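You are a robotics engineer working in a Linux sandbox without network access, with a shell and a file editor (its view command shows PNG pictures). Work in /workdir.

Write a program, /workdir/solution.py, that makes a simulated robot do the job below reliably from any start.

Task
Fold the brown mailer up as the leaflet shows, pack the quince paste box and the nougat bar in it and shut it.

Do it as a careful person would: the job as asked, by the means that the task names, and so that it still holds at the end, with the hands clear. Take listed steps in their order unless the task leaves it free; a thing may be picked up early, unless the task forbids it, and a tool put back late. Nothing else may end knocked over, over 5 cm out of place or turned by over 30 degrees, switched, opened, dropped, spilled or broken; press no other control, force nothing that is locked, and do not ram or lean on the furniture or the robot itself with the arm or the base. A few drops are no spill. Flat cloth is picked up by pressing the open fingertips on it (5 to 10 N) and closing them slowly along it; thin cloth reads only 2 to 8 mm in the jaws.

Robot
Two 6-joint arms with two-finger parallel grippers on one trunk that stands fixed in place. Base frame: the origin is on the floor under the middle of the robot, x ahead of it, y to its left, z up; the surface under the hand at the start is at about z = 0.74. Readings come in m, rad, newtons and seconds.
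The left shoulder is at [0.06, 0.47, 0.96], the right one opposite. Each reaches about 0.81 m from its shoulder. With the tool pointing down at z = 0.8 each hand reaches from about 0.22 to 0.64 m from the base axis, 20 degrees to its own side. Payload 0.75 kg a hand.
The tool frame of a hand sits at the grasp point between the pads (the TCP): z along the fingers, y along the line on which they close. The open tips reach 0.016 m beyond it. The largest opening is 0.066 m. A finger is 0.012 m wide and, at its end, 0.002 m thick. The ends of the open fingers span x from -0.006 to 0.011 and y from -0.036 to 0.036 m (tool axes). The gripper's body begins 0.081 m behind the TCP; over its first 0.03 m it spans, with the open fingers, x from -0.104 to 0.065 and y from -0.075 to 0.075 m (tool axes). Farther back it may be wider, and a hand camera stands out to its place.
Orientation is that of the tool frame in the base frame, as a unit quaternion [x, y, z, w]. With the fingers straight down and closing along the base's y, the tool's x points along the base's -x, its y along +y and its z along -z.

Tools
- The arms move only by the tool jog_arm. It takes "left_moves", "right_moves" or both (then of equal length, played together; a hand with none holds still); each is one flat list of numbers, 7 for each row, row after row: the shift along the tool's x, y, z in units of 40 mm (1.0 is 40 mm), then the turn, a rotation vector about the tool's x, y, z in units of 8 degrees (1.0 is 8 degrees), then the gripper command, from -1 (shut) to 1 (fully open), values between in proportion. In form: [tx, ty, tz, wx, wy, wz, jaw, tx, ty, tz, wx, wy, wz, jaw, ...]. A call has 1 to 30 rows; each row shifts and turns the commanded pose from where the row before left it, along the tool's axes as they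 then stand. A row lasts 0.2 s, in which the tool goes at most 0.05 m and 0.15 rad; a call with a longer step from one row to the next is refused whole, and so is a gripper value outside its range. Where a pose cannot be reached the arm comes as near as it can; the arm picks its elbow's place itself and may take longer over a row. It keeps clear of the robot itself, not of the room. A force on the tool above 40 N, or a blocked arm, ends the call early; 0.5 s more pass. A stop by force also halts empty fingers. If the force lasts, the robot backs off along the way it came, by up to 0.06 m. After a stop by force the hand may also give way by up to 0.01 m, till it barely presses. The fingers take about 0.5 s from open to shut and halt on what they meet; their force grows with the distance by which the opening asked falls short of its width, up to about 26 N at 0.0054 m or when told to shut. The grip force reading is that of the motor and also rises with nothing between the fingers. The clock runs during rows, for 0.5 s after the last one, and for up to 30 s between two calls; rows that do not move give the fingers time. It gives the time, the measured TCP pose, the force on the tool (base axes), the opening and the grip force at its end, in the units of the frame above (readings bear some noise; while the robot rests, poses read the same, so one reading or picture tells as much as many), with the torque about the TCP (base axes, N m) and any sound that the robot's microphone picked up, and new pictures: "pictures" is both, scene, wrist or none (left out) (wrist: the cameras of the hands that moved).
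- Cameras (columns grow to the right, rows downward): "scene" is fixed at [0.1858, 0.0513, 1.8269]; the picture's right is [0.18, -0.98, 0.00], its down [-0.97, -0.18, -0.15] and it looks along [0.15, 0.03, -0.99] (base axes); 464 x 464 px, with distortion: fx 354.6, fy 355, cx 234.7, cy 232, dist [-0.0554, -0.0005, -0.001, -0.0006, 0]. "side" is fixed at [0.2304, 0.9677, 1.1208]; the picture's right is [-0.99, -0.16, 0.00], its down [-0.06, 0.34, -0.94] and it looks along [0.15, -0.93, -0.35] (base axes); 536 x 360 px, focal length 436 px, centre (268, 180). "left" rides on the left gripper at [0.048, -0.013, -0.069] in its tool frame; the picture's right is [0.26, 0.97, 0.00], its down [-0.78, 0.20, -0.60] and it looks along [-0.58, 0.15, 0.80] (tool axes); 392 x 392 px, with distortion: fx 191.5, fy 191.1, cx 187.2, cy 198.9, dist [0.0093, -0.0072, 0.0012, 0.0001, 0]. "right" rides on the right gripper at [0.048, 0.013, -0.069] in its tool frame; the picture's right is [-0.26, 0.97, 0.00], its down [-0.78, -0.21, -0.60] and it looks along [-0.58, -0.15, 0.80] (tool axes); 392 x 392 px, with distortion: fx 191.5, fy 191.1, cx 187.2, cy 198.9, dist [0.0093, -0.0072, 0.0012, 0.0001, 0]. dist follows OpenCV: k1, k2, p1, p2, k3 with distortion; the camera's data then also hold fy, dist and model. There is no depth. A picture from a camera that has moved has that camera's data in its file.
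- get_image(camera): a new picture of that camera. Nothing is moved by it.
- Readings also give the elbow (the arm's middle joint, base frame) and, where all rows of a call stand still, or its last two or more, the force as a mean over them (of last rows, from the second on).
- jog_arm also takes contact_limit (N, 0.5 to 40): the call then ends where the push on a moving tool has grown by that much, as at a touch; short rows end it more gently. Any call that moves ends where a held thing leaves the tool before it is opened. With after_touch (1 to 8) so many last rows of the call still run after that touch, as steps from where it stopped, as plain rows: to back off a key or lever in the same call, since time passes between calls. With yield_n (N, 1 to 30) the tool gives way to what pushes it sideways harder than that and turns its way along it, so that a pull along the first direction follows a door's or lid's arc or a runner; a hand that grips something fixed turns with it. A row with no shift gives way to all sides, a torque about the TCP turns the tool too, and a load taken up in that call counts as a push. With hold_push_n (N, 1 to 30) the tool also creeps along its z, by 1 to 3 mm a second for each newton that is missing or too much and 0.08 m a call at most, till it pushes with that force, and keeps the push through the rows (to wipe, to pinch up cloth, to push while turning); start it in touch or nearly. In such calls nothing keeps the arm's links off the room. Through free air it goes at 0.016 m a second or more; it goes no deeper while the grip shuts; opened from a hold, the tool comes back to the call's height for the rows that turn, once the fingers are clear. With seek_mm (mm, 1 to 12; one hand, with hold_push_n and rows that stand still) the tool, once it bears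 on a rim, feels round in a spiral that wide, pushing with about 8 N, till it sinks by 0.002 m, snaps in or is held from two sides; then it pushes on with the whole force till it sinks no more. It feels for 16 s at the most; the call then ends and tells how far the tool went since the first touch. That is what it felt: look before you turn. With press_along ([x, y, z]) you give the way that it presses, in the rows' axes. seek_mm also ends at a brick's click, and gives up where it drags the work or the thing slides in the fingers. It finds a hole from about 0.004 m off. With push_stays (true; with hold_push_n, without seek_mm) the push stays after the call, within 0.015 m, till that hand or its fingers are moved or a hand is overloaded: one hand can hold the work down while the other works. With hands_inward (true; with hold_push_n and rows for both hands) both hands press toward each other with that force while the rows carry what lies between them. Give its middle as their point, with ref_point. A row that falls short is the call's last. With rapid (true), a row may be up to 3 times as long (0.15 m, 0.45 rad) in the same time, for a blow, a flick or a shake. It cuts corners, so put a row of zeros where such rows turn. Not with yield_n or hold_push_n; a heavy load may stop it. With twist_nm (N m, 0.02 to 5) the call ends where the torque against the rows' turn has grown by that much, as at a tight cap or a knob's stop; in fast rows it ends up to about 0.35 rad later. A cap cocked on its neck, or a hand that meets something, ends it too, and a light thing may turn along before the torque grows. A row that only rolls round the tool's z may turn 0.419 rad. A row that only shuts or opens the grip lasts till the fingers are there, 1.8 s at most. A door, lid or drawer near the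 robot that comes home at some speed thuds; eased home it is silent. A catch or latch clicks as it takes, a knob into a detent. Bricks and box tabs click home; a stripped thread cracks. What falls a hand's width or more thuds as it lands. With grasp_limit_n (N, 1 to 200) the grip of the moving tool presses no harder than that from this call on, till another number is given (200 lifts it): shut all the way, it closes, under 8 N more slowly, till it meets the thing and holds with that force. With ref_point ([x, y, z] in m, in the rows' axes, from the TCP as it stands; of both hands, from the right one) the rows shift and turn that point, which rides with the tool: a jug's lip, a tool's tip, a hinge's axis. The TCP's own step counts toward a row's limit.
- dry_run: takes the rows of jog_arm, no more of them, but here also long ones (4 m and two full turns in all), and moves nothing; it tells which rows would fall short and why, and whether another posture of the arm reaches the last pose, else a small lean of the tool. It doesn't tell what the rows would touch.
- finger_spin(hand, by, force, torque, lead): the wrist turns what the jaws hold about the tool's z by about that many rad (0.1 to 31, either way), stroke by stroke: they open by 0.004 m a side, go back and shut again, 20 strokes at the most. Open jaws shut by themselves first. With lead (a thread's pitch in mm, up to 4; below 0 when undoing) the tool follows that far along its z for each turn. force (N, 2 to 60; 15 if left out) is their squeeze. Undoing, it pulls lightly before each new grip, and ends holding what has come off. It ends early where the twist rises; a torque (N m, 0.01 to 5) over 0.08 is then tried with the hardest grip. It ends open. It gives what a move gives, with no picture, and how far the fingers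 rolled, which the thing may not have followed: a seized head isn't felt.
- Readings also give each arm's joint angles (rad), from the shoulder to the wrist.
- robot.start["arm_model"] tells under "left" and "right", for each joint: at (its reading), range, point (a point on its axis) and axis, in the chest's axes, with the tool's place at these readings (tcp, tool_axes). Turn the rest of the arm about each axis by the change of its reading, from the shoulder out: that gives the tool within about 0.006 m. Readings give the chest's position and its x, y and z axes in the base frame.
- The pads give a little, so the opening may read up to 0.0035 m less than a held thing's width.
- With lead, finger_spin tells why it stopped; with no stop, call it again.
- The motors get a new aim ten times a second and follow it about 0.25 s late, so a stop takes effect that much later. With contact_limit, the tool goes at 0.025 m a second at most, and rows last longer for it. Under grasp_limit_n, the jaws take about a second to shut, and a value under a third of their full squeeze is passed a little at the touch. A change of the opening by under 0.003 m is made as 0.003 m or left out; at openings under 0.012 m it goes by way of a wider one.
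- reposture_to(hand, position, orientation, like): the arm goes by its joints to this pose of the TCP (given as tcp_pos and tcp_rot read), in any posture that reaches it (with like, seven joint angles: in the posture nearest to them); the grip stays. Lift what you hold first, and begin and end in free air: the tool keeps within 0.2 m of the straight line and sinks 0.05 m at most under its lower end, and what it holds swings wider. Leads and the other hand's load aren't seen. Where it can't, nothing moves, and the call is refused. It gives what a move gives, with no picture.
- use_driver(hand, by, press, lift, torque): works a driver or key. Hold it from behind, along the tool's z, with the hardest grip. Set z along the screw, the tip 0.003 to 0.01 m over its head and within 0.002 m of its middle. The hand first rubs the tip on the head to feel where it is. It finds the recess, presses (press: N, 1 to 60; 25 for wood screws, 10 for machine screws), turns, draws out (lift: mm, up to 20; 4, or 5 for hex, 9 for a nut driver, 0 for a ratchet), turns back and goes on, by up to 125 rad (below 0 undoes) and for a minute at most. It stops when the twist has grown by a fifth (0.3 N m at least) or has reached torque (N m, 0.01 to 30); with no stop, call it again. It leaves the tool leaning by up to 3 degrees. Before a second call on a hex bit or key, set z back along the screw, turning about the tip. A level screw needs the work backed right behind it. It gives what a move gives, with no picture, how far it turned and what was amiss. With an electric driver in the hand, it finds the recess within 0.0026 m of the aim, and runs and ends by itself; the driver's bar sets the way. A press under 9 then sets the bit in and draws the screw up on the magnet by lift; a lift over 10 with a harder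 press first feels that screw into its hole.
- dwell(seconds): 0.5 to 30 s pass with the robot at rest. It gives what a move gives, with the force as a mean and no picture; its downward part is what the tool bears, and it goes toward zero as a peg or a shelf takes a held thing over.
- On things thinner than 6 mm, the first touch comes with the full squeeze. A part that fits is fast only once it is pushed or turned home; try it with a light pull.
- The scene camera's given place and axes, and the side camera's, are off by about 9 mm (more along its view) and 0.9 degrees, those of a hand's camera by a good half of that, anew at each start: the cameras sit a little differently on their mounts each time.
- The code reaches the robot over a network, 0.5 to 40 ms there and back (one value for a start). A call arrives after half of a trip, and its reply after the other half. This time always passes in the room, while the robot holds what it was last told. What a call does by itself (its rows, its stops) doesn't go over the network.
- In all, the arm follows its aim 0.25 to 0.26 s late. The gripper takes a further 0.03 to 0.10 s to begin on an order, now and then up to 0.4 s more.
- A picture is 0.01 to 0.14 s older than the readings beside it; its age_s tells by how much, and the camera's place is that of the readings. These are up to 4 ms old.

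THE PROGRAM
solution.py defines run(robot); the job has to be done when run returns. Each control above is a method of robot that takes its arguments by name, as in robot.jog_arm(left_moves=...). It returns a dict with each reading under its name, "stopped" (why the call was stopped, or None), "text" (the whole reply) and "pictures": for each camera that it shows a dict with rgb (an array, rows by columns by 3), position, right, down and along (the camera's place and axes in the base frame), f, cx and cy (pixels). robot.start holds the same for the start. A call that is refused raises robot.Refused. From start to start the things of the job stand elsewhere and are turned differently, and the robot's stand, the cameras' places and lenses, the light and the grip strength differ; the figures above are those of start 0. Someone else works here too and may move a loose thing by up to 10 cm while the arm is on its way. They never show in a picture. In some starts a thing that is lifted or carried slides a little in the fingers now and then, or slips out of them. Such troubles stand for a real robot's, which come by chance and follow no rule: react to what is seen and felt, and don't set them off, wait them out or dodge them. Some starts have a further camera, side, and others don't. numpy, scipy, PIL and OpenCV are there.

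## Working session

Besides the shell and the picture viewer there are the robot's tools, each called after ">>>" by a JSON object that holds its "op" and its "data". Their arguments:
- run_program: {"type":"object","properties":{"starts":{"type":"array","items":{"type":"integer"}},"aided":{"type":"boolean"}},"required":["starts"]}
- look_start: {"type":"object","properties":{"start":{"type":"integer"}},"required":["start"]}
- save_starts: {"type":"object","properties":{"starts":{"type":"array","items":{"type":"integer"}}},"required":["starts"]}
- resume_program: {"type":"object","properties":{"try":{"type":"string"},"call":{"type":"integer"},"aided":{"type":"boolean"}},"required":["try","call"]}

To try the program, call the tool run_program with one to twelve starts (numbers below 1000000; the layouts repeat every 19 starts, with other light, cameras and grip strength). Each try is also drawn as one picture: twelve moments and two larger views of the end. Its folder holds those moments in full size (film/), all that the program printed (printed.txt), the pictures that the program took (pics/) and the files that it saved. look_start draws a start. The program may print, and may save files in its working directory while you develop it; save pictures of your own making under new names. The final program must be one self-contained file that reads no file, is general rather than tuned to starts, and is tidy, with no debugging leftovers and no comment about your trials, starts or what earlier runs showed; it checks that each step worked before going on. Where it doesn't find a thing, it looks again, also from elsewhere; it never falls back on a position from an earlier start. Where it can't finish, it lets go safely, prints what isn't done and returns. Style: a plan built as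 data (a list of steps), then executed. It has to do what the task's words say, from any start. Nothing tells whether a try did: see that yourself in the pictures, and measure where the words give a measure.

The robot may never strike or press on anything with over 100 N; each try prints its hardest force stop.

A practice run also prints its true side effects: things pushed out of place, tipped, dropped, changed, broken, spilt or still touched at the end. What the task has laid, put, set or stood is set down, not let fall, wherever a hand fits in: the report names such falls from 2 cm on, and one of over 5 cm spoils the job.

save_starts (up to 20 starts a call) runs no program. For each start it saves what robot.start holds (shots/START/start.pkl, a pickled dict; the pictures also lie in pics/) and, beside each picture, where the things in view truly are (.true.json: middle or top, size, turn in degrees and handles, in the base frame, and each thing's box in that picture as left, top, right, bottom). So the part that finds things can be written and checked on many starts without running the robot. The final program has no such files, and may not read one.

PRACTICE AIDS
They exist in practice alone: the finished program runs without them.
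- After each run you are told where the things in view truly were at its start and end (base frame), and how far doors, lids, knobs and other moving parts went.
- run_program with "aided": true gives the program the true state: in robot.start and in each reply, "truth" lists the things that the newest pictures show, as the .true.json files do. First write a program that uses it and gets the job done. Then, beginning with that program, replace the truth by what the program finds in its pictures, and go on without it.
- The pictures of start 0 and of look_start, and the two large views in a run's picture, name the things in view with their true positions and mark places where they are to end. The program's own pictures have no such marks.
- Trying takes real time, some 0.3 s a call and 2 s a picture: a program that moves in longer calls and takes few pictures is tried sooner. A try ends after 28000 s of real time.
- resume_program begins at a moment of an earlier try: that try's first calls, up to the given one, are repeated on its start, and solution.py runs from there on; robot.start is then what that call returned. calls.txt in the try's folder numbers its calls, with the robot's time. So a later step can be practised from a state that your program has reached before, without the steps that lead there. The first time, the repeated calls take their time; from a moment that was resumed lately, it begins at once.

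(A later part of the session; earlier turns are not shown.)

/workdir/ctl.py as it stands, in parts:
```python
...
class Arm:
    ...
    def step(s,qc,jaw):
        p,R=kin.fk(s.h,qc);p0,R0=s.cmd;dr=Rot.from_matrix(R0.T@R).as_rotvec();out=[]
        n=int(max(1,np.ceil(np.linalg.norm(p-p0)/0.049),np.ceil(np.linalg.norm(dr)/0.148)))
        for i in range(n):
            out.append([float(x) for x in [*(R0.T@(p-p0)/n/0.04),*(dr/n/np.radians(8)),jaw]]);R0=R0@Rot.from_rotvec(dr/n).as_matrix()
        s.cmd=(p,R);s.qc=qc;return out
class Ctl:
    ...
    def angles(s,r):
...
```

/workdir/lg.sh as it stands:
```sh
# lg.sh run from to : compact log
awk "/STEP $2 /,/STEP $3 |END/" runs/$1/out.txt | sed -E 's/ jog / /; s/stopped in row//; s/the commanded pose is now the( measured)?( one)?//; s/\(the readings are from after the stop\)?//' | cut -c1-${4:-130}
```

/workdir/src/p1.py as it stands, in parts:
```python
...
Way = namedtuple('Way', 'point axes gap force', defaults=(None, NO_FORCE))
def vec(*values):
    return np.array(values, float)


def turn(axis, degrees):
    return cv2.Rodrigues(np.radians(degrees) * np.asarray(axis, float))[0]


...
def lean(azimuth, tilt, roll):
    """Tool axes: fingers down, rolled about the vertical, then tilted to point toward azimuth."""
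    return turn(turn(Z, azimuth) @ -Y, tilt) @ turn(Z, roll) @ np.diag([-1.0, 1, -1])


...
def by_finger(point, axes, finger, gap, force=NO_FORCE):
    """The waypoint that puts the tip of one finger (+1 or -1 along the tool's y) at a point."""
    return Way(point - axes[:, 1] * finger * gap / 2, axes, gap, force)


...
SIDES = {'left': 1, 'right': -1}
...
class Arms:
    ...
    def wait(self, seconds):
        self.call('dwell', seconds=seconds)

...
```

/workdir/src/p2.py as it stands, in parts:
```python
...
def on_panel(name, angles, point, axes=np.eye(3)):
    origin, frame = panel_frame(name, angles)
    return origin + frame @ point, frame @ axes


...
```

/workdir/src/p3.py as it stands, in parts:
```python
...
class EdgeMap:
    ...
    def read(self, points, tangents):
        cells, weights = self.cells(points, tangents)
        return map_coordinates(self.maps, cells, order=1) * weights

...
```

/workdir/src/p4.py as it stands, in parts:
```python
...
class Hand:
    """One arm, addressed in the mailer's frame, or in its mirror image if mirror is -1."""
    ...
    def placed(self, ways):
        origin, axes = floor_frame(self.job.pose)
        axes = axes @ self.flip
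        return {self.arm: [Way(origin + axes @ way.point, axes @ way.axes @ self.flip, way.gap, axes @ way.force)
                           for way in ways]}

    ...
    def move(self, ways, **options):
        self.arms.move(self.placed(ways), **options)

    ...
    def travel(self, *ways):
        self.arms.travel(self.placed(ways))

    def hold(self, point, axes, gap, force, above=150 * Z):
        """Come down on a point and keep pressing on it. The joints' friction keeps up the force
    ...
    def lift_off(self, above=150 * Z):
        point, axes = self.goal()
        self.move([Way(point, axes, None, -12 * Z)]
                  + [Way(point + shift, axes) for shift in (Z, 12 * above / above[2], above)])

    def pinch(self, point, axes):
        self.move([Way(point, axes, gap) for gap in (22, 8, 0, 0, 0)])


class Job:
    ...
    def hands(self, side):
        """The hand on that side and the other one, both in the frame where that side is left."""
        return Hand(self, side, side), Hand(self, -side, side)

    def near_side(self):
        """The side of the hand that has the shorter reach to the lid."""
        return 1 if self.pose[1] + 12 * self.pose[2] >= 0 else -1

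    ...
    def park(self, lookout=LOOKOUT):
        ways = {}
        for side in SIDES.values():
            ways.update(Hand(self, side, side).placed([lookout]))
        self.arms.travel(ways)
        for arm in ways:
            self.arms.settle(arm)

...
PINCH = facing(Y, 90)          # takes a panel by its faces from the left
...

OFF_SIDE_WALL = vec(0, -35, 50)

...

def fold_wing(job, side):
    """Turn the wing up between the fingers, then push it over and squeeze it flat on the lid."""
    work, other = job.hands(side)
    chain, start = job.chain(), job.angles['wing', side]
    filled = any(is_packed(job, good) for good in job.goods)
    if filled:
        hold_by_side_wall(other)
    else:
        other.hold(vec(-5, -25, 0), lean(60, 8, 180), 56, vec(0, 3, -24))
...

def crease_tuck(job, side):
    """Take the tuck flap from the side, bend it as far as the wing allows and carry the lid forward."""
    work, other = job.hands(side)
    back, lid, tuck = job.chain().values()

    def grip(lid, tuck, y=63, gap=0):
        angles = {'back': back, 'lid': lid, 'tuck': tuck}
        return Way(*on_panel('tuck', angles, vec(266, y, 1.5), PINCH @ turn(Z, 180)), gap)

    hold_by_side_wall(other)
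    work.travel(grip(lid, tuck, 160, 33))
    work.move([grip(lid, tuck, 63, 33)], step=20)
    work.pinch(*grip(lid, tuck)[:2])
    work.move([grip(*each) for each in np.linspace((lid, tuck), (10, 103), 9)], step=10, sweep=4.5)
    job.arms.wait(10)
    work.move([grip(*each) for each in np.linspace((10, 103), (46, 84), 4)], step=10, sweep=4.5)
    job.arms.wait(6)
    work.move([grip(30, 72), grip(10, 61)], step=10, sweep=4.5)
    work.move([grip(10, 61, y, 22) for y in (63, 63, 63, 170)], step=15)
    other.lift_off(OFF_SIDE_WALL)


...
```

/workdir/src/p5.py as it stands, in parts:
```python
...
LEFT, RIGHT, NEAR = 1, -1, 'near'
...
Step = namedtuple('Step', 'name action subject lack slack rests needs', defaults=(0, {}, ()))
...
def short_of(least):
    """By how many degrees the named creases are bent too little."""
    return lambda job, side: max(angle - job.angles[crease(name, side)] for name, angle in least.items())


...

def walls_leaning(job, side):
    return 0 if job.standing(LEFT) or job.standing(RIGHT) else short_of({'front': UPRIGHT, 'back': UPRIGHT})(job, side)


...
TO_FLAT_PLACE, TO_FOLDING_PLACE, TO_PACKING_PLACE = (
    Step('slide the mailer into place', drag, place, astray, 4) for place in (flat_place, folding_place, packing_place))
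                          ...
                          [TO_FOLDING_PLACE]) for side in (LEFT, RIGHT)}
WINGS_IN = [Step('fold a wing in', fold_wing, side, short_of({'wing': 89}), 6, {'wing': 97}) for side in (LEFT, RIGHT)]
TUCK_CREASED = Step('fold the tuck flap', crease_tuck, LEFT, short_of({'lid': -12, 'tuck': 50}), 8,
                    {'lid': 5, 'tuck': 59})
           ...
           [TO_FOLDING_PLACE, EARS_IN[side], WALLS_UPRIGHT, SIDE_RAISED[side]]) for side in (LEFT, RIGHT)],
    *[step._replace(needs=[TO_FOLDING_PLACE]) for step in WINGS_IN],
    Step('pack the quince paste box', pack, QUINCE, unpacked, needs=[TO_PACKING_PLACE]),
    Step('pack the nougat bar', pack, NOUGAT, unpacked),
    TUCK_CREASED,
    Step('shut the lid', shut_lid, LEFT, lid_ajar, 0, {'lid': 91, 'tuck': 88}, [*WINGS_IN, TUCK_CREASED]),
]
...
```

```bash
cd /workdir && sh lg.sh 063_start16 10 12 125 | grep -v " rep " | grep -v "L\[.*R\[" | sed -E 's/F=.*beL=[0-9]+//' | head -90
```

```text
STEP 10 fold a wing in call 421 t=1116
  422 1136s R[-4,-25,150] e[0.5,0.2,0.5] F9 w56 | 
  423 1138s R[-5,-26,10] e[0.2,-0.6,-2.4] F3 w56 dP[0, -3, 1] | 
  424 1139s R[-6,-25,6] e[-0.6,-0.0,4.5] F34 w55 dP[0, -4, 0] | 
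  425 1140s R[-6,-25,7] e[-0.7,0.1,4.7] F25 w56 dP[0, -4, 0] | 
  426 1143s L[116,183,146] e[0.4,0.9,0.8] F7 w43 dP[0, -4, 0] | 
  427 1144s L[100,106,107] e[-0.2,-0.1,-1.3] F7 w43 dP[0, -4, 0] | 
  428 1146s L[101,105,108] e[1.5,-1.1,-0.9] F9 w2 dP[0, -4, 0] | 
  429 1151s L[86,78,126] e[-1.2,-3.3,3.2] F8 w2 dP[0, -3, 0] | wL=89
  430 1158s dwe dP[0, -3, 0] | 
  431 1161s L[90,94,122] e[-0.3,-2.2,2.2] F5 w2 dP[0, -3, 0] | wL=54
  432 1163s L[79,129,172] e[-0.1,-0.3,-0.9] F7 w23 dP[0, -3, 0] | wL=52
  433 1165s L[97,160,115] e[-0.2,-0.2,0.4] F6 w31 dP[0, -3, 0] | 
  434 1172s L[106,68,121] e[3.4,17.7,11.8] F15 w36 dP[6, -6, -4] | wL=95
  435 1175s L[118,60,115] e[15.5,10.3,5.5] F15 w16 dP[10, -8, -6] | wL=99 L=-50
  436 1186s dwe dP[10, -9, -7] | 
  437 1190s L[87,174,128] e[0.6,-0.5,0.2] F8 w64 dP[8, -8, -5] | wL=60
  438 1192s R[-5,-26,153] e[0.1,-0.7,0.9] F3 w56 dP[7, -8, -5] | L=-42
SEEN [378.5   9.5  -3.7]  wL=62 oL=91 tL=90 iL=89 feR=90 beR=90 oR=92 tR=95 iR=92 8s
  445 1209s R[-6,-25,151] e[-0.5,0.2,1.1] F10 w56 | 
  446 1210s R[-6,-26,12] e[-1.3,-0.6,-0.1] F2 w56 | 
  447 1212s R[-6,-25,7] e[-1.5,-0.1,4.6] F37 w56 dP[0, -3, 1] | 
  448 1212s R[-7,-25,7] e[-1.5,-0.0,4.9] F26 w56 dP[0, -3, 1] | 
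  449 1215s L[85,170,119] e[-1.3,0.0,-0.2] F2 w32 dP[0, -3, 1] | 
  450 1222s L[90,71,123] e[-2.2,20.6,8.9] F14 w36 dP[5, -5, -2] | wL=94
  451 1225s L[106,61,119] e[14.4,11.1,5.1] F13 w15 dP[10, -8, -6] | wL=100
  452 1237s dwe dP[10, -9, -6] | 
  453 1240s L[74,175,131] e[-0.1,0.4,0.7] F7 w64 dP[6, -5, -3] | wL=60
  454 1242s R[-4,-25,153] e[1.2,-0.0,1.3] F4 w56 dP[4, -7, -2] | 
SEEN [382.    3.   -6.2]  wL=64 oL=91 tL=90 iL=89 feR=90 beR=90 oR=92 tR=95 iR=92 9s
NEED slide the mailer into place call 460
  461 1260s L[-4,-1,149] e[0.7,-0.6,-0.8] F12 w64 | 
  462 1262s L[-5,0,13] e[0.0,-0.3,0.6] F4 w64 | 
  463 1263s L[-5,0,3] e[-0.3,0.2,0.6] F19 w64 | 
  464 1266s L[-11,0,3] e[-0.1,1.2,0.6] F21 w66 dP[-4, 1, 1] | 
  465 1268s L[-4,-1,151] e[1.4,-0.9,-1.2] F3 w64 | L=-45
SEEN [376.5   3.   -4.1]  wL=62 oL=91 tL=90 iL=89 feR=90 beR=90 oR=92 tR=95 iR=92 6s
  472 1283s R[-4,-25,149] e[0.7,-0.1,-0.7] F9 w56 | 
  473 1284s R[-5,-25,12] e[-0.2,0.2,-0.3] F3 w56 dP[-1, -2, 0] | 
  474 1286s R[-5,-25,7] e[-0.3,-0.1,4.6] F33 w55 dP[-1, -3, 1] | 
  475 1287s R[-5,-25,7] e[-0.2,0.1,4.7] F29 w56 dP[-1, -3, 1] | 
  476 1290s L[87,169,118] e[-1.6,-0.7,-0.7] F3 w31 dP[-1, -3, 1] | 
  477 1296s L[93,72,122] e[-1.6,21.5,9.1] F13 w36 dP[3, -5, -2] | wL=94
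  478 1300s L[108,62,118] e[13.2,12.3,5.0] F14 w16 dP[8, -8, -5] | wL=99
  479 1312s dwe dP[8, -9, -6] | 
  480 1315s L[77,175,130] e[0.4,0.3,-0.3] F8 w64 dP[5, -6, -4] | wL=60
  481 1317s R[-4,-24,153] e[0.6,0.6,1.3] F3 w56 dP[3, -8, -3] | L=-42
SEEN [379.5  -5.   -6.9]  wL=63 oL=91 tL=90 iL=89 feR=90 beR=90 oR=92 tR=95 iR=92 9s
NEED slide the mailer into place call 487
  488 1335s R[-5,-1,150] e[0.4,-1.2,0.4] F13 w66 | 
  489 1337s R[-5,-2,11] e[-0.2,-1.6,-0.9] F2 w66 | 
  490 1338s R[-6,-2,3] e[-0.6,-2.2,0.8] F21 w66 | 
  491 1341s R[-10,-1,3] e[-1.7,-0.5,0.8] F19 w66 dP[-1, 3, 2] | 
  492 1343s R[-5,0,153] e[-0.2,-0.4,0.8] F4 w66 dP[3, 4, -1] | L=-46
SEEN [377.   -2.   -4.9]  wL=63 oL=91 tL=90 iL=89 feR=90 beR=90 oR=92 tR=95 iR=92 6s
  499 1359s R[-5,-26,150] e[-0.1,-0.8,-0.2] F9 w56 | 
  500 1360s R[-6,-27,12] e[-0.5,-1.7,-0.1] F1 w56 dP[0, -3, 1] | 
  501 1362s R[-6,-25,7] e[-0.7,-0.4,4.6] F32 w55 dP[0, -4, 1] | 
  502 1362s R[-6,-25,7] e[-0.6,-0.1,4.7] F32 w56 dP[0, -4, 1] | 
  503 1365s L[91,170,116] e[-1.1,-0.3,-1.1] F3 w31 dP[0, -4, 1] | 
  504 1372s L[96,71,121] e[-1.5,21.5,8.7] F13 w36 dP[4, -6, -2] | wL=95
  505 1376s L[96,47,111] e[-0.9,-2.6,-0.6] F8 w15 dP[4, -6, -2] | wL=156 L=-42
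  506 1387s dwe dP[3, -6, -2] | 
  507 1390s L[80,175,130] e[-0.1,-0.4,0.3] F7 w64 dP[3, -6, -1] | wL=90
  508 1392s R[-5,-24,151] e[0.1,1.3,-1.2] F3 w56 dP[2, -7, -1] | 
SEEN [378.   -9.   -5.9]  wL=91 oL=91 tL=90 iL=89 feR=90 beR=90 oR=92 tR=95 iR=92 9s
STEP 11 fold a wing in call 514 t=1398
  515 1410s L[-6,26,150] e[-0.8,0.8,0.2] F9 w56 | 
  516 1412s L[-6,25,13] e[-1.2,0.1,1.1] F3 w56 | 
  517 1414s L[-7,25,6] e[-1.6,0.3,4.2] F31 w56 dP[1, 3, -1] | 
  518 1414s L[-7,25,6] e[-1.6,0.1,4.2] F31 w56 dP[1, 3, -1] | 
  519 1416s R[120,-186,137] e[-0.4,-1.1,0.4] F7 w43 dP[1, 3, -1] | 
  520 1418s R[96,-107,109] e[-0.5,0.1,-0.2] F7 w43 dP[1, 3, -1] | 
  521 1420s R[97,-105,110] e[0.6,1.5,-0.0] F9 w2 dP[1, 3, -1] | 
  522 1425s R[77,-78,129] e[-0.8,3.5,3.0] F6 w2 dP[0, 3, -1] | wR=89
  523 1433s dwe dP[0, 3, -1] | 
  524 1435s R[82,-94,125] e[0.6,2.0,2.2] F9 w2 dP[0, 3, -1] | wR=53
  525 1437s R[65,-130,174] e[1.1,-0.1,-1.2] F7 w23 dP[0, 3, -1] | 
  526 1440s R[89,-160,120] e[0.2,0.2,1.0] F5 w31 dP[0, 3, -1] | 
  527 1446s R[99,-66,124] e[4.6,-16.1,10.4] F17 w36 dP[8, 6, 3] | wR=95
  528 1449s R[111,-59,120] e[17.2,-8.5,5.8] F16 w16 dP[11, 8, 6] | wR=100
  529 1461s dwe dP[12, 9, 6] | L=-44
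  530 1464s R[77,-174,130] e[0.5,1.1,-0.1] F7 w64 dP[7, 6, 3] | wR=60
  531 1466s L[-5,25,153] e[0.4,-0.1,0.8] F4 w56 dP[5, 6, 3] | 
SEEN [382.   -3.   -2.9]  wL=91 oL=91 tL=90 iL=89 feR=90 beR=90 wR=62 oR=92 tR=95 iR=92 8s
  538 1483s L[-5,25,151] e[0.1,-0.1,0.5] F9 w56 | 
  539 1485s L[-7,24,11] e[-2.4,-0.9,-1.3] F3 w56 | 
  540 1486s L[-7,24,6] e[-2.3,-1.2,4.5] F35 w55 | 
  541 1487s L[-7,24,7] e[-2.4,-1.2,4.8] F23 w56 | 
  542 1490s R[86,-170,119] e[-1.1,0.4,-0.4] F3 w31 | 
```

```bash
cd /workdir && python - <<'E'
s=open('src/p4.py').read()
a=s.index("def fold_wing(");b=s.index("def crease_tuck(");o=s.index("OFF_SIDE_WALL = ")
new='''def raise_wing(job, side):
    """Take the wing between the fingers and turn it up."""
    work, other = job.hands(side)
    chain, start = job.chain(), job.angles['wing', side]

    def grip(wing, y, gap):
        point, axes = vec(180 + (y - 107) * 0.466, y, 1.5), turn(Z, -25) @ PINCH
        return Way(*on_panel(('wing', 1), {**chain, ('wing', 1): wing}, point, axes), gap)

    other.hold(vec(-5, -20, 0), lean(60, 8, 180), 0, vec(0, 3, -24))
    work.travel(grip(start, 185, 43))
    work.move([grip(start, 107, 43)], step=20)
    work.pinch(*grip(start, 107, 0)[:2])
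    work.move([grip(wing, 107, 0) for wing in (20, 35, 50, 65, 80, 95) if wing > start], sweep=4.5)
    job.arms.wait(8)
    work.move([grip(75, 107, 0), grip(56, 107, 0)], sweep=4.5)
    work.move([grip(56, 107, 23)] * 3 + [grip(56, 165, 23)], step=15)
    other.lift_off()


def fold_wings(job, _):
    """With one finger behind the lid, each hand pushes its wing over and squeezes it nearly flat.
    The two pushes cancel, so the mailer stays where it is."""
    def astride(y, gap, force=0):
        return by_finger(*on_panel('lid', job.chain(), vec(182, y, -1.5), PINCH), 1, gap, -force * Y)

    path = ((120, 31, 0), (105, 34, 2), (95, 39, 3), (84, 42, 5), (70, 40, 6), (60, 36, 6), (55, 31, 6), (53, 25, 5),
            (51, 20, 4), (50, 15, 3))
    job.arms.travel(job.for_both([astride(175, 31)]))
    job.arms.move(job.for_both([astride(*each) for each in path for _ in range(3)]), step=6)
    job.arms.wait(11)
    job.arms.move(job.for_both([astride(50, gap) for gap in (25, 35, 45, 55, 64, 64, 64)] + [astride(175, 64)]), step=15)


'''
s=s[:o]+new+s[o:a]+s[b:]
s=s.replace('''    def near_side(self):''','''    def for_both(self, ways):
        """These waypoints for the left hand, and their mirror image for the right."""
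        return {**Hand(self, 1).placed(ways), **Hand(self, -1, -1).placed(ways)}

    def near_side(self):''')
s=s.replace('''        ways = {}
        for side in SIDES.values():
            ways.update(Hand(self, side, side).placed([lookout]))
        self.arms.travel(ways)
        for arm in ways:
''','''        self.arms.travel(self.for_both([lookout]))
        for arm in self.arms.arm.values():
''')
open('src/p4.py','w').write(s)
s=open('src/p5.py').read()
s=s.replace("""WINGS_IN = [Step('fold a wing in', fold_wing, side, short_of({'wing': 89}), 6, {'wing': 97}) for side in (LEFT, RIGHT)]
""","""WINGS_IN = Step('fold the wings in', fold_wings, None, wings_out, 6, {'wings': 97})
""")
s=s.replace("""    *[step._replace(needs=[TO_FOLDING_PLACE]) for step in WINGS_IN],
""","""    *[Step('turn a wing up', raise_wing, side, short_of({'wing': 44}), 8, {'wing': 56}, [TO_FOLDING_PLACE])
      for side in (LEFT, RIGHT)],
    WINGS_IN,
""")
s=s.replace("[*WINGS_IN, TUCK_CREASED]","[WINGS_IN, TUCK_CREASED]")
s=s.replace("""def walls_leaning(""","""def wings_out(job, _):
    return 89 - min(job.angles['wing', side] for side in (LEFT, RIGHT))


def walls_leaning(""")
open('src/p5.py','w').write(s)
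E
python fake.py 330 0 3 4,-2 | cut -c1-200
for s in 16 17 22; do sh lg.sh 063_start$s 4 5 110 | grep -v " rep " | grep -E "SEEN|NEED|F=|dwe" | cut -c1-110; done
```

```text
survey                           t=74 reach 556 margin 20 lf+/goods(38,0.54) rf-/goods(38,0.54) ldummy/leaf(41,0.5) rdummy/leaf(41,0.5) ldummy/deck(43,0.42)
lift the back wall               t=166 reach 548 margin 16 rf-/lid(-27,0.47) rf-/tuck(-19,0.46) rrail/tuck(-19,0.46) rf+/lid(-9,0.46) rf-/wingR(-1,0.46)
fold the ears in                 t=378 reach 527 margin 13 lrail/deck(9,0.32)
roll a side wall in              t=605 reach 519 margin 23 hands(7,'rail|cam',0.73)
roll a side wall in              t=728 reach 518 margin 22 hands(8,'cam|rail',0.73)
slide the mailer into place      t=851 reach 590 margin 10
1029.0000000000011 316
NEED slide the mailer into place call 123
SEEN [378.5  16.5   2.8] B=41 wL=11 8s
NEED raise the front wall call 135
  143 344s L[-67,-22,45] e[-5.8,3.1,-5.9] F18 w66 dP[5, 2, -3] | F=43
  144 347s L[-95,-25,41] e[0.0,-0.1,1.5] F10 w66 dP[5, 2, -3] | F=17
SEEN [382.   18.5   0.8] F=18 B=42 wL=13 11s
  161 392s L[-48,-16,41] e[12.7,9.2,-8.9] F5 w66 dP[1, 2, -1] | F=64
  162 394s L[-94,-25,40] e[0.5,0.3,-0.1] F10 w66 dP[1, 2, -1] | F=31
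SEEN [383.   19.5   0.3] F=30 B=42 wL=12 11s
  177 438s L[1,37,38] e[0.4,1.2,5.1] F18 w33 dP[1, 2, -1] | feR=-16 feL=-16 F=143
  178 439s L[3,37,35] e[2.5,1.4,2.4] F19 w33 dP[1, 2, -1] | feR=-27 feL=-27 F=147
  179 450s dwe dP[1, 2, -1] | feR=-50 feL=-50 F=152
  180 455s L[-44,35,158] e[-0.7,-1.9,1.0] F3 w66 dP[0, 2, -1] | feR=-26 feL=-26 F=90
SEEN [384.   21.5  -0.4] F=90 B=42 L=-2 feL=-30 wL=13 feR=-26 16s
NEED slide the mailer into place call 136
SEEN [379.5  16.    3. ] B=41 wL=12 8s
NEED raise the front wall call 148
  156 378s L[-67,-21,44] e[-5.9,3.7,-6.5] F18 w66 dP[4, 0, -2] | F=43
  157 381s L[-95,-25,40] e[-0.2,0.1,0.2] F10 w66 dP[4, 0, -2] | F=18
SEEN [384.  17.   1.] F=18 B=41 wL=12 11s
  174 426s L[-45,-14,43] e[15.5,11.2,-7.0] F7 w66 dP[1, 2, -1] | F=66
  175 428s L[-95,-25,40] e[0.4,-0.1,-0.2] F9 w66 dP[1, 2, -1] | F=32
SEEN [386.5  20.   -0. ] F=31 B=42 wL=11 10s
  191 473s L[3,39,37] e[2.7,3.0,4.2] F17 w34 dP[3, 2, -3] | feL=-14 feR=-14 F=143
  192 474s L[5,39,35] e[4.4,2.7,1.7] F19 w34 dP[3, 2, -3] | feL=-24 feR=-24 F=146
  193 485s dwe dP[3, 2, -3] | feL=-41 feR=-41 F=150
  194 490s L[-45,36,157] e[-0.7,-1.3,-0.1] F4 w66 dP[3, 2, -3] | feL=-20 feR=-20 F=89
SEEN [390.5  23.5  -2.3] F=88 B=41 feL=-24 wL=11 feR=-22 15s
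NEED slide the mailer into place call 145
SEEN [380.5  15.5   2.6] B=41 wL=12 7s
NEED raise the front wall call 156
  164 403s L[-69,-21,42] e[-7.8,4.2,-8.4] F19 w66 dP[6, 3, -3] | F=39
  165 405s L[-95,-25,39] e[0.1,-0.2,-0.8] F10 w66 dP[6, 3, -3] | F=15
SEEN [385.   18.   -0.1] F=17 B=42 wL=11 11s
NEED slide the mailer into place call 173
SEEN [374.5  14.5  -0.1] F=18 B=42 wL=11 7s
  193 473s L[-45,-15,46] e[16.2,9.5,-4.1] F8 w66 dP[2, 3, -1] | F=68
  194 475s L[-95,-24,41] e[0.4,0.8,0.7] F11 w66 dP[2, 3, -1] | F=33
SEEN [376.   17.   -0.8] F=31 B=42 wL=12 10s
  210 520s L[0,36,38] e[-0.1,-0.3,5.4] F19 w33 | feR=-17 feL=-17 F=144
  211 520s L[2,36,36] e[1.3,-0.3,3.2] F19 w33 | feR=-26 feL=-26 F=147
  212 532s dwe | feR=-44 feL=-44 F=151
  213 536s L[-46,36,156] e[-2.1,-0.9,-1.2] F4 w66 | feR=-22 feL=-22 F=90
SEEN [376.   17.5  -1.6] F=89 B=41 feL=-26 wL=12 feR=-25 16s
```

```bash
cd /workdir && sh lg.sh 063_start17 15 99 125 | grep -v " rep " | grep -v "L\[.*R\[" | sed -E 's/feL=.*beL=[0-9]+//' | head -36; sh lg.sh 063_start22 13 14 135 | grep -v " rep " | head -22
```

```text
STEP 15 shut the lid call 631 t=1702
  632 1721s R[-16,-144,104] e[-1.4,-0.9,-0.3] F3 w30 dP[1, -3, 0] | 
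  633 1722s R[-18,-109,53] e[-2.8,-1.2,-0.6] F6 w30 dP[1, -3, 0] | 
  634 1723s R[-15,-95,53] e[0.1,-1.8,-0.6] F6 w30 | 
  635 1725s R[-16,-105,81] e[-0.6,-0.1,0.8] F7 w30 dP[1, -4, -1] | 
  636 1725s R[-16,-93,82] e[-1.2,-1.7,0.0] F5 w30 dP[1, -4, -1] | 
  637 1726s R[-16,-93,81] e[-1.1,-1.0,-0.3] F7 w30 dP[1, -4, -1] | 
  638 1728s R[-18,-88,71] e[-2.8,0.8,-1.1] F18 w30 dP[1, -4, -1] | 
  639 1729s L[38,160,226] e[1.1,-0.4,-1.1] F6 w45 dP[1, -4, -1] | 
  640 1731s L[46,-29,218] e[-0.4,0.6,1.1] F9 w45 dP[1, -4, 0] | 
  641 1732s L[46,-31,197] e[-0.2,-0.6,-0.1] F3 w45 dP[1, -4, 0] | 
  642 1735s L[4,-30,171] e[-0.0,-0.2,1.1] F8 w45 dP[1, -4, 0] | L=22 T=63
  643 1737s L[-12,-31,152] e[-0.8,-0.7,1.3] F8 w45 dP[1, -4, 0] | L=32 T=71
  644 1738s L[-17,-30,135] e[0.2,-0.2,1.3] F8 w45 dP[1, -4, 0] | L=38 T=87
  645 1740s L[-14,-30,123] e[2.8,0.2,2.6] F6 w45 dP[1, -4, 0] | L=42 T=105
  646 1741s L[-12,-30,114] e[2.2,0.3,2.6] F6 w45 dP[1, -4, 0] | L=46 T=114
  647 1742s L[-13,-28,107] e[6.1,2.1,5.0] F6 w45 dP[1, -4, 0] | T=119
  648 1743s L[-17,-28,100] e[6.6,1.9,5.6] F7 w45 dP[1, -4, 0] | L=52
  649 1744s L[-21,-28,95] e[6.9,1.9,6.9] F5 w45 dP[1, -4, 0] | L=56
  650 1745s L[-24,-28,88] e[6.9,2.0,4.2] F5 w46 dP[1, -4, 0] | L=61
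  651 1747s L[-29,-30,81] e[-1.2,0.3,-0.3] F8 w52 dP[1, -4, 0] | L=69 wR=101 T=104
  652 1748s L[-34,-30,78] e[1.5,0.2,1.0] F10 w60 dP[1, -4, 0] | L=74 wR=110 T=102
  653 1750s L[-34,-30,80] e[4.9,-0.4,6.9] F16 w64 dP[1, -4, 0] | wR=115
  654 1751s L[-34,-30,81] e[5.7,-0.3,11.8] F24 w64 dP[1, -4, 0] | L=76 wR=117
  655 1763s dwe dP[1, -4, 0] | tR=95 wR=124 T=99
  656 1767s L[-39,70,169] e[0.8,-0.5,0.1] F7 w64 dP[1, -4, 0] | 
  657 1769s R[-18,-121,123] e[-2.7,2.8,1.4] F6 w30 dP[1, -4, 0] | wR=97
SEEN [360.5  27.5   0.2] F=91 B=91 L=75 T=92  wL=98 oL=92 tL=86 iL=90 feR=90 beR=90 wR=96 oR=91 tR=91 iR=86 12s
DIFF [0.1 2.  0.2] T=92/100 tL=86/92
  664 1789s R[-15,-143,104] e[-0.4,-0.7,-0.3] F2 w30 dP[0, -2, 0] | 
  665 1790s R[-16,-109,54] e[-0.6,-0.9,0.2] F5 w30 dP[0, -2, 0] | 
  666 1792s R[-14,-94,53] e[0.7,-1.3,-1.5] F6 w30 | 
  667 1793s R[-16,-105,79] e[-0.9,-0.3,-0.5] F7 w30 dP[0, -4, 0] | 
  668 1794s R[-16,-94,81] e[-1.0,-1.8,-1.0] F5 w30 dP[0, -4, 0] | 
  669 1795s R[-16,-93,80] e[-0.6,-1.5,-1.5] F6 w30 dP[0, -4, 0] | 
  670 1796s R[-15,-89,70] e[-0.0,-0.4,-1.2] F17 w30 dP[0, -4, 0] | 
STEP 13 pack the nougat bar call 518 t=1392
  519 1402s L[-6,450,199] e[-1.5,0.6,-1.1] F4 w66 | 
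GOOD nou (array([346.9, 412.4, 749. ]), 145.0) (array([343.8, 410.5, 750. ]), 144, (125, 34, 18))
  521 1406s L[-38,389,139] e[-0.4,1.8,-1.1] F7 w66 | 
GOOD nou (array([346.9, 412.4, 749. ]), 145.0) (array([342.3, 410.5, 750. ]), 145, (125, 34, 18))
  523 1408s L[-38,387,60] e[1.1,-0.4,0.0] F4 w66 | 
GOOD nou (array([346.9, 412.4, 749. ]), 145.0) (array([343.5, 410.2, 750. ]), 144, (125, 34, 18))
  525 1410s L[-36,386,56] e[1.3,-0.5,0.5] F3 w66 | 
  526 1411s L[-37,385,11] e[0.6,-1.6,1.1] F3 w66 | 
  527 1415s L[-38,385,9] e[-1.0,-1.4,-0.5] F3 w0 | 
  528 1417s L[-39,386,9] e[-1.4,-1.3,-0.8] F2 w66 | 
  529 1419s L[-36,387,110] e[1.3,-0.2,0.2] F5 w66 | 
PRINT pack the nougat bar: the nougat bar is not in the fingers
  530 1421s L[-37,386,189] e[0.6,-0.5,-0.7] F4 w66 | 
  531 1422s L[-37,386,190] e[0.7,-0.4,-0.2] F4 w66 | 
  532 1423s R[50,-216,218] e[-0.2,-1.1,3.4] F2 w66 | 
  533 1424s R[50,-216,218] e[-0.2,-1.1,3.4] F3 w66 | 
  534 1426s L[51,216,215] e[1.3,1.0,0.2] F7 w66 R[49,-216,219] e[-0.6,-0.9,3.6] F2 w66 | 
SEEN [362.5  22.   -2.7] F=91 B=88 L=-46 T=-4 feL=90 beL=90 wL=100 oL=92 tL=89 iL=88 feR=91 beR=87 wR=98 oR=91 tR=95 iR=91 6s
DIFF [-2.1 -0.3 -0.2] wR=98/93
  540 1439s L[-5,450,200] e[-0.4,1.1,-0.2] F1 w66 dP[2, 0, 0] | 
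GOOD nou (array([306.6, 502.8, 749. ]), 145.0) (array([302.7, 499.8, 750. ]), 144, (125, 34, 18))
```

```bash
cd /workdir && ls && cat mk.sh && wc -l src/*.py
```

```text
S.npy
__pycache__
cal7.pkl
cal9.pkl
ctl.py
deck.py
design.py
e_curl.py
errm.py
errm2.py
errm3.py
fake.py
fits.pkl
flat.py
fr.py
fr2.py
fr3.py
gd.py
geo.py
good_063.py
kin.py
lg.sh
lib.py
lp.py
mk.sh
mkcal.py
mont.py
mv.py
o.sh
p3_v1.py
p3_v2.py
pics
reach.py
refine.py
rolls.py
runs
shots
sm.sh
solution.py
src
src_bak053
src_bak063
st.py
start0
t1.py
t10.py
t11.py
t12.py
t13.py
t2.py
t3.py
t4.py
t5.py
t6.py
t7.py
t8.py
t9.py
tc1.py
td.py
te1.py
te2.py
tr1.py
tv1.py
up.py
v
v.png
vis.py
# mk.sh "OPT dict args" [experiment file] -> dev build;  mk.sh final -> clean build
if [ "$1" = final ]; then cat src/p[1-5].py > solution.py; else
(cat src/p[1-5].py src/dev.py; echo "OPT = dict(track=1, goods=1, truth=0, anchor=1); OPT.update($1)"; [ -n "$2" ] && echo "OPT['exp'] = r'''" && cat $2 && echo "'''") > solution.py; fi
python -m py_compile solution.py
  109 src/dev.py
  275 src/p1.py
  273 src/p2.py
  265 src/p3.py
  639 src/p4.py
  264 src/p5.py
 1825 total
```

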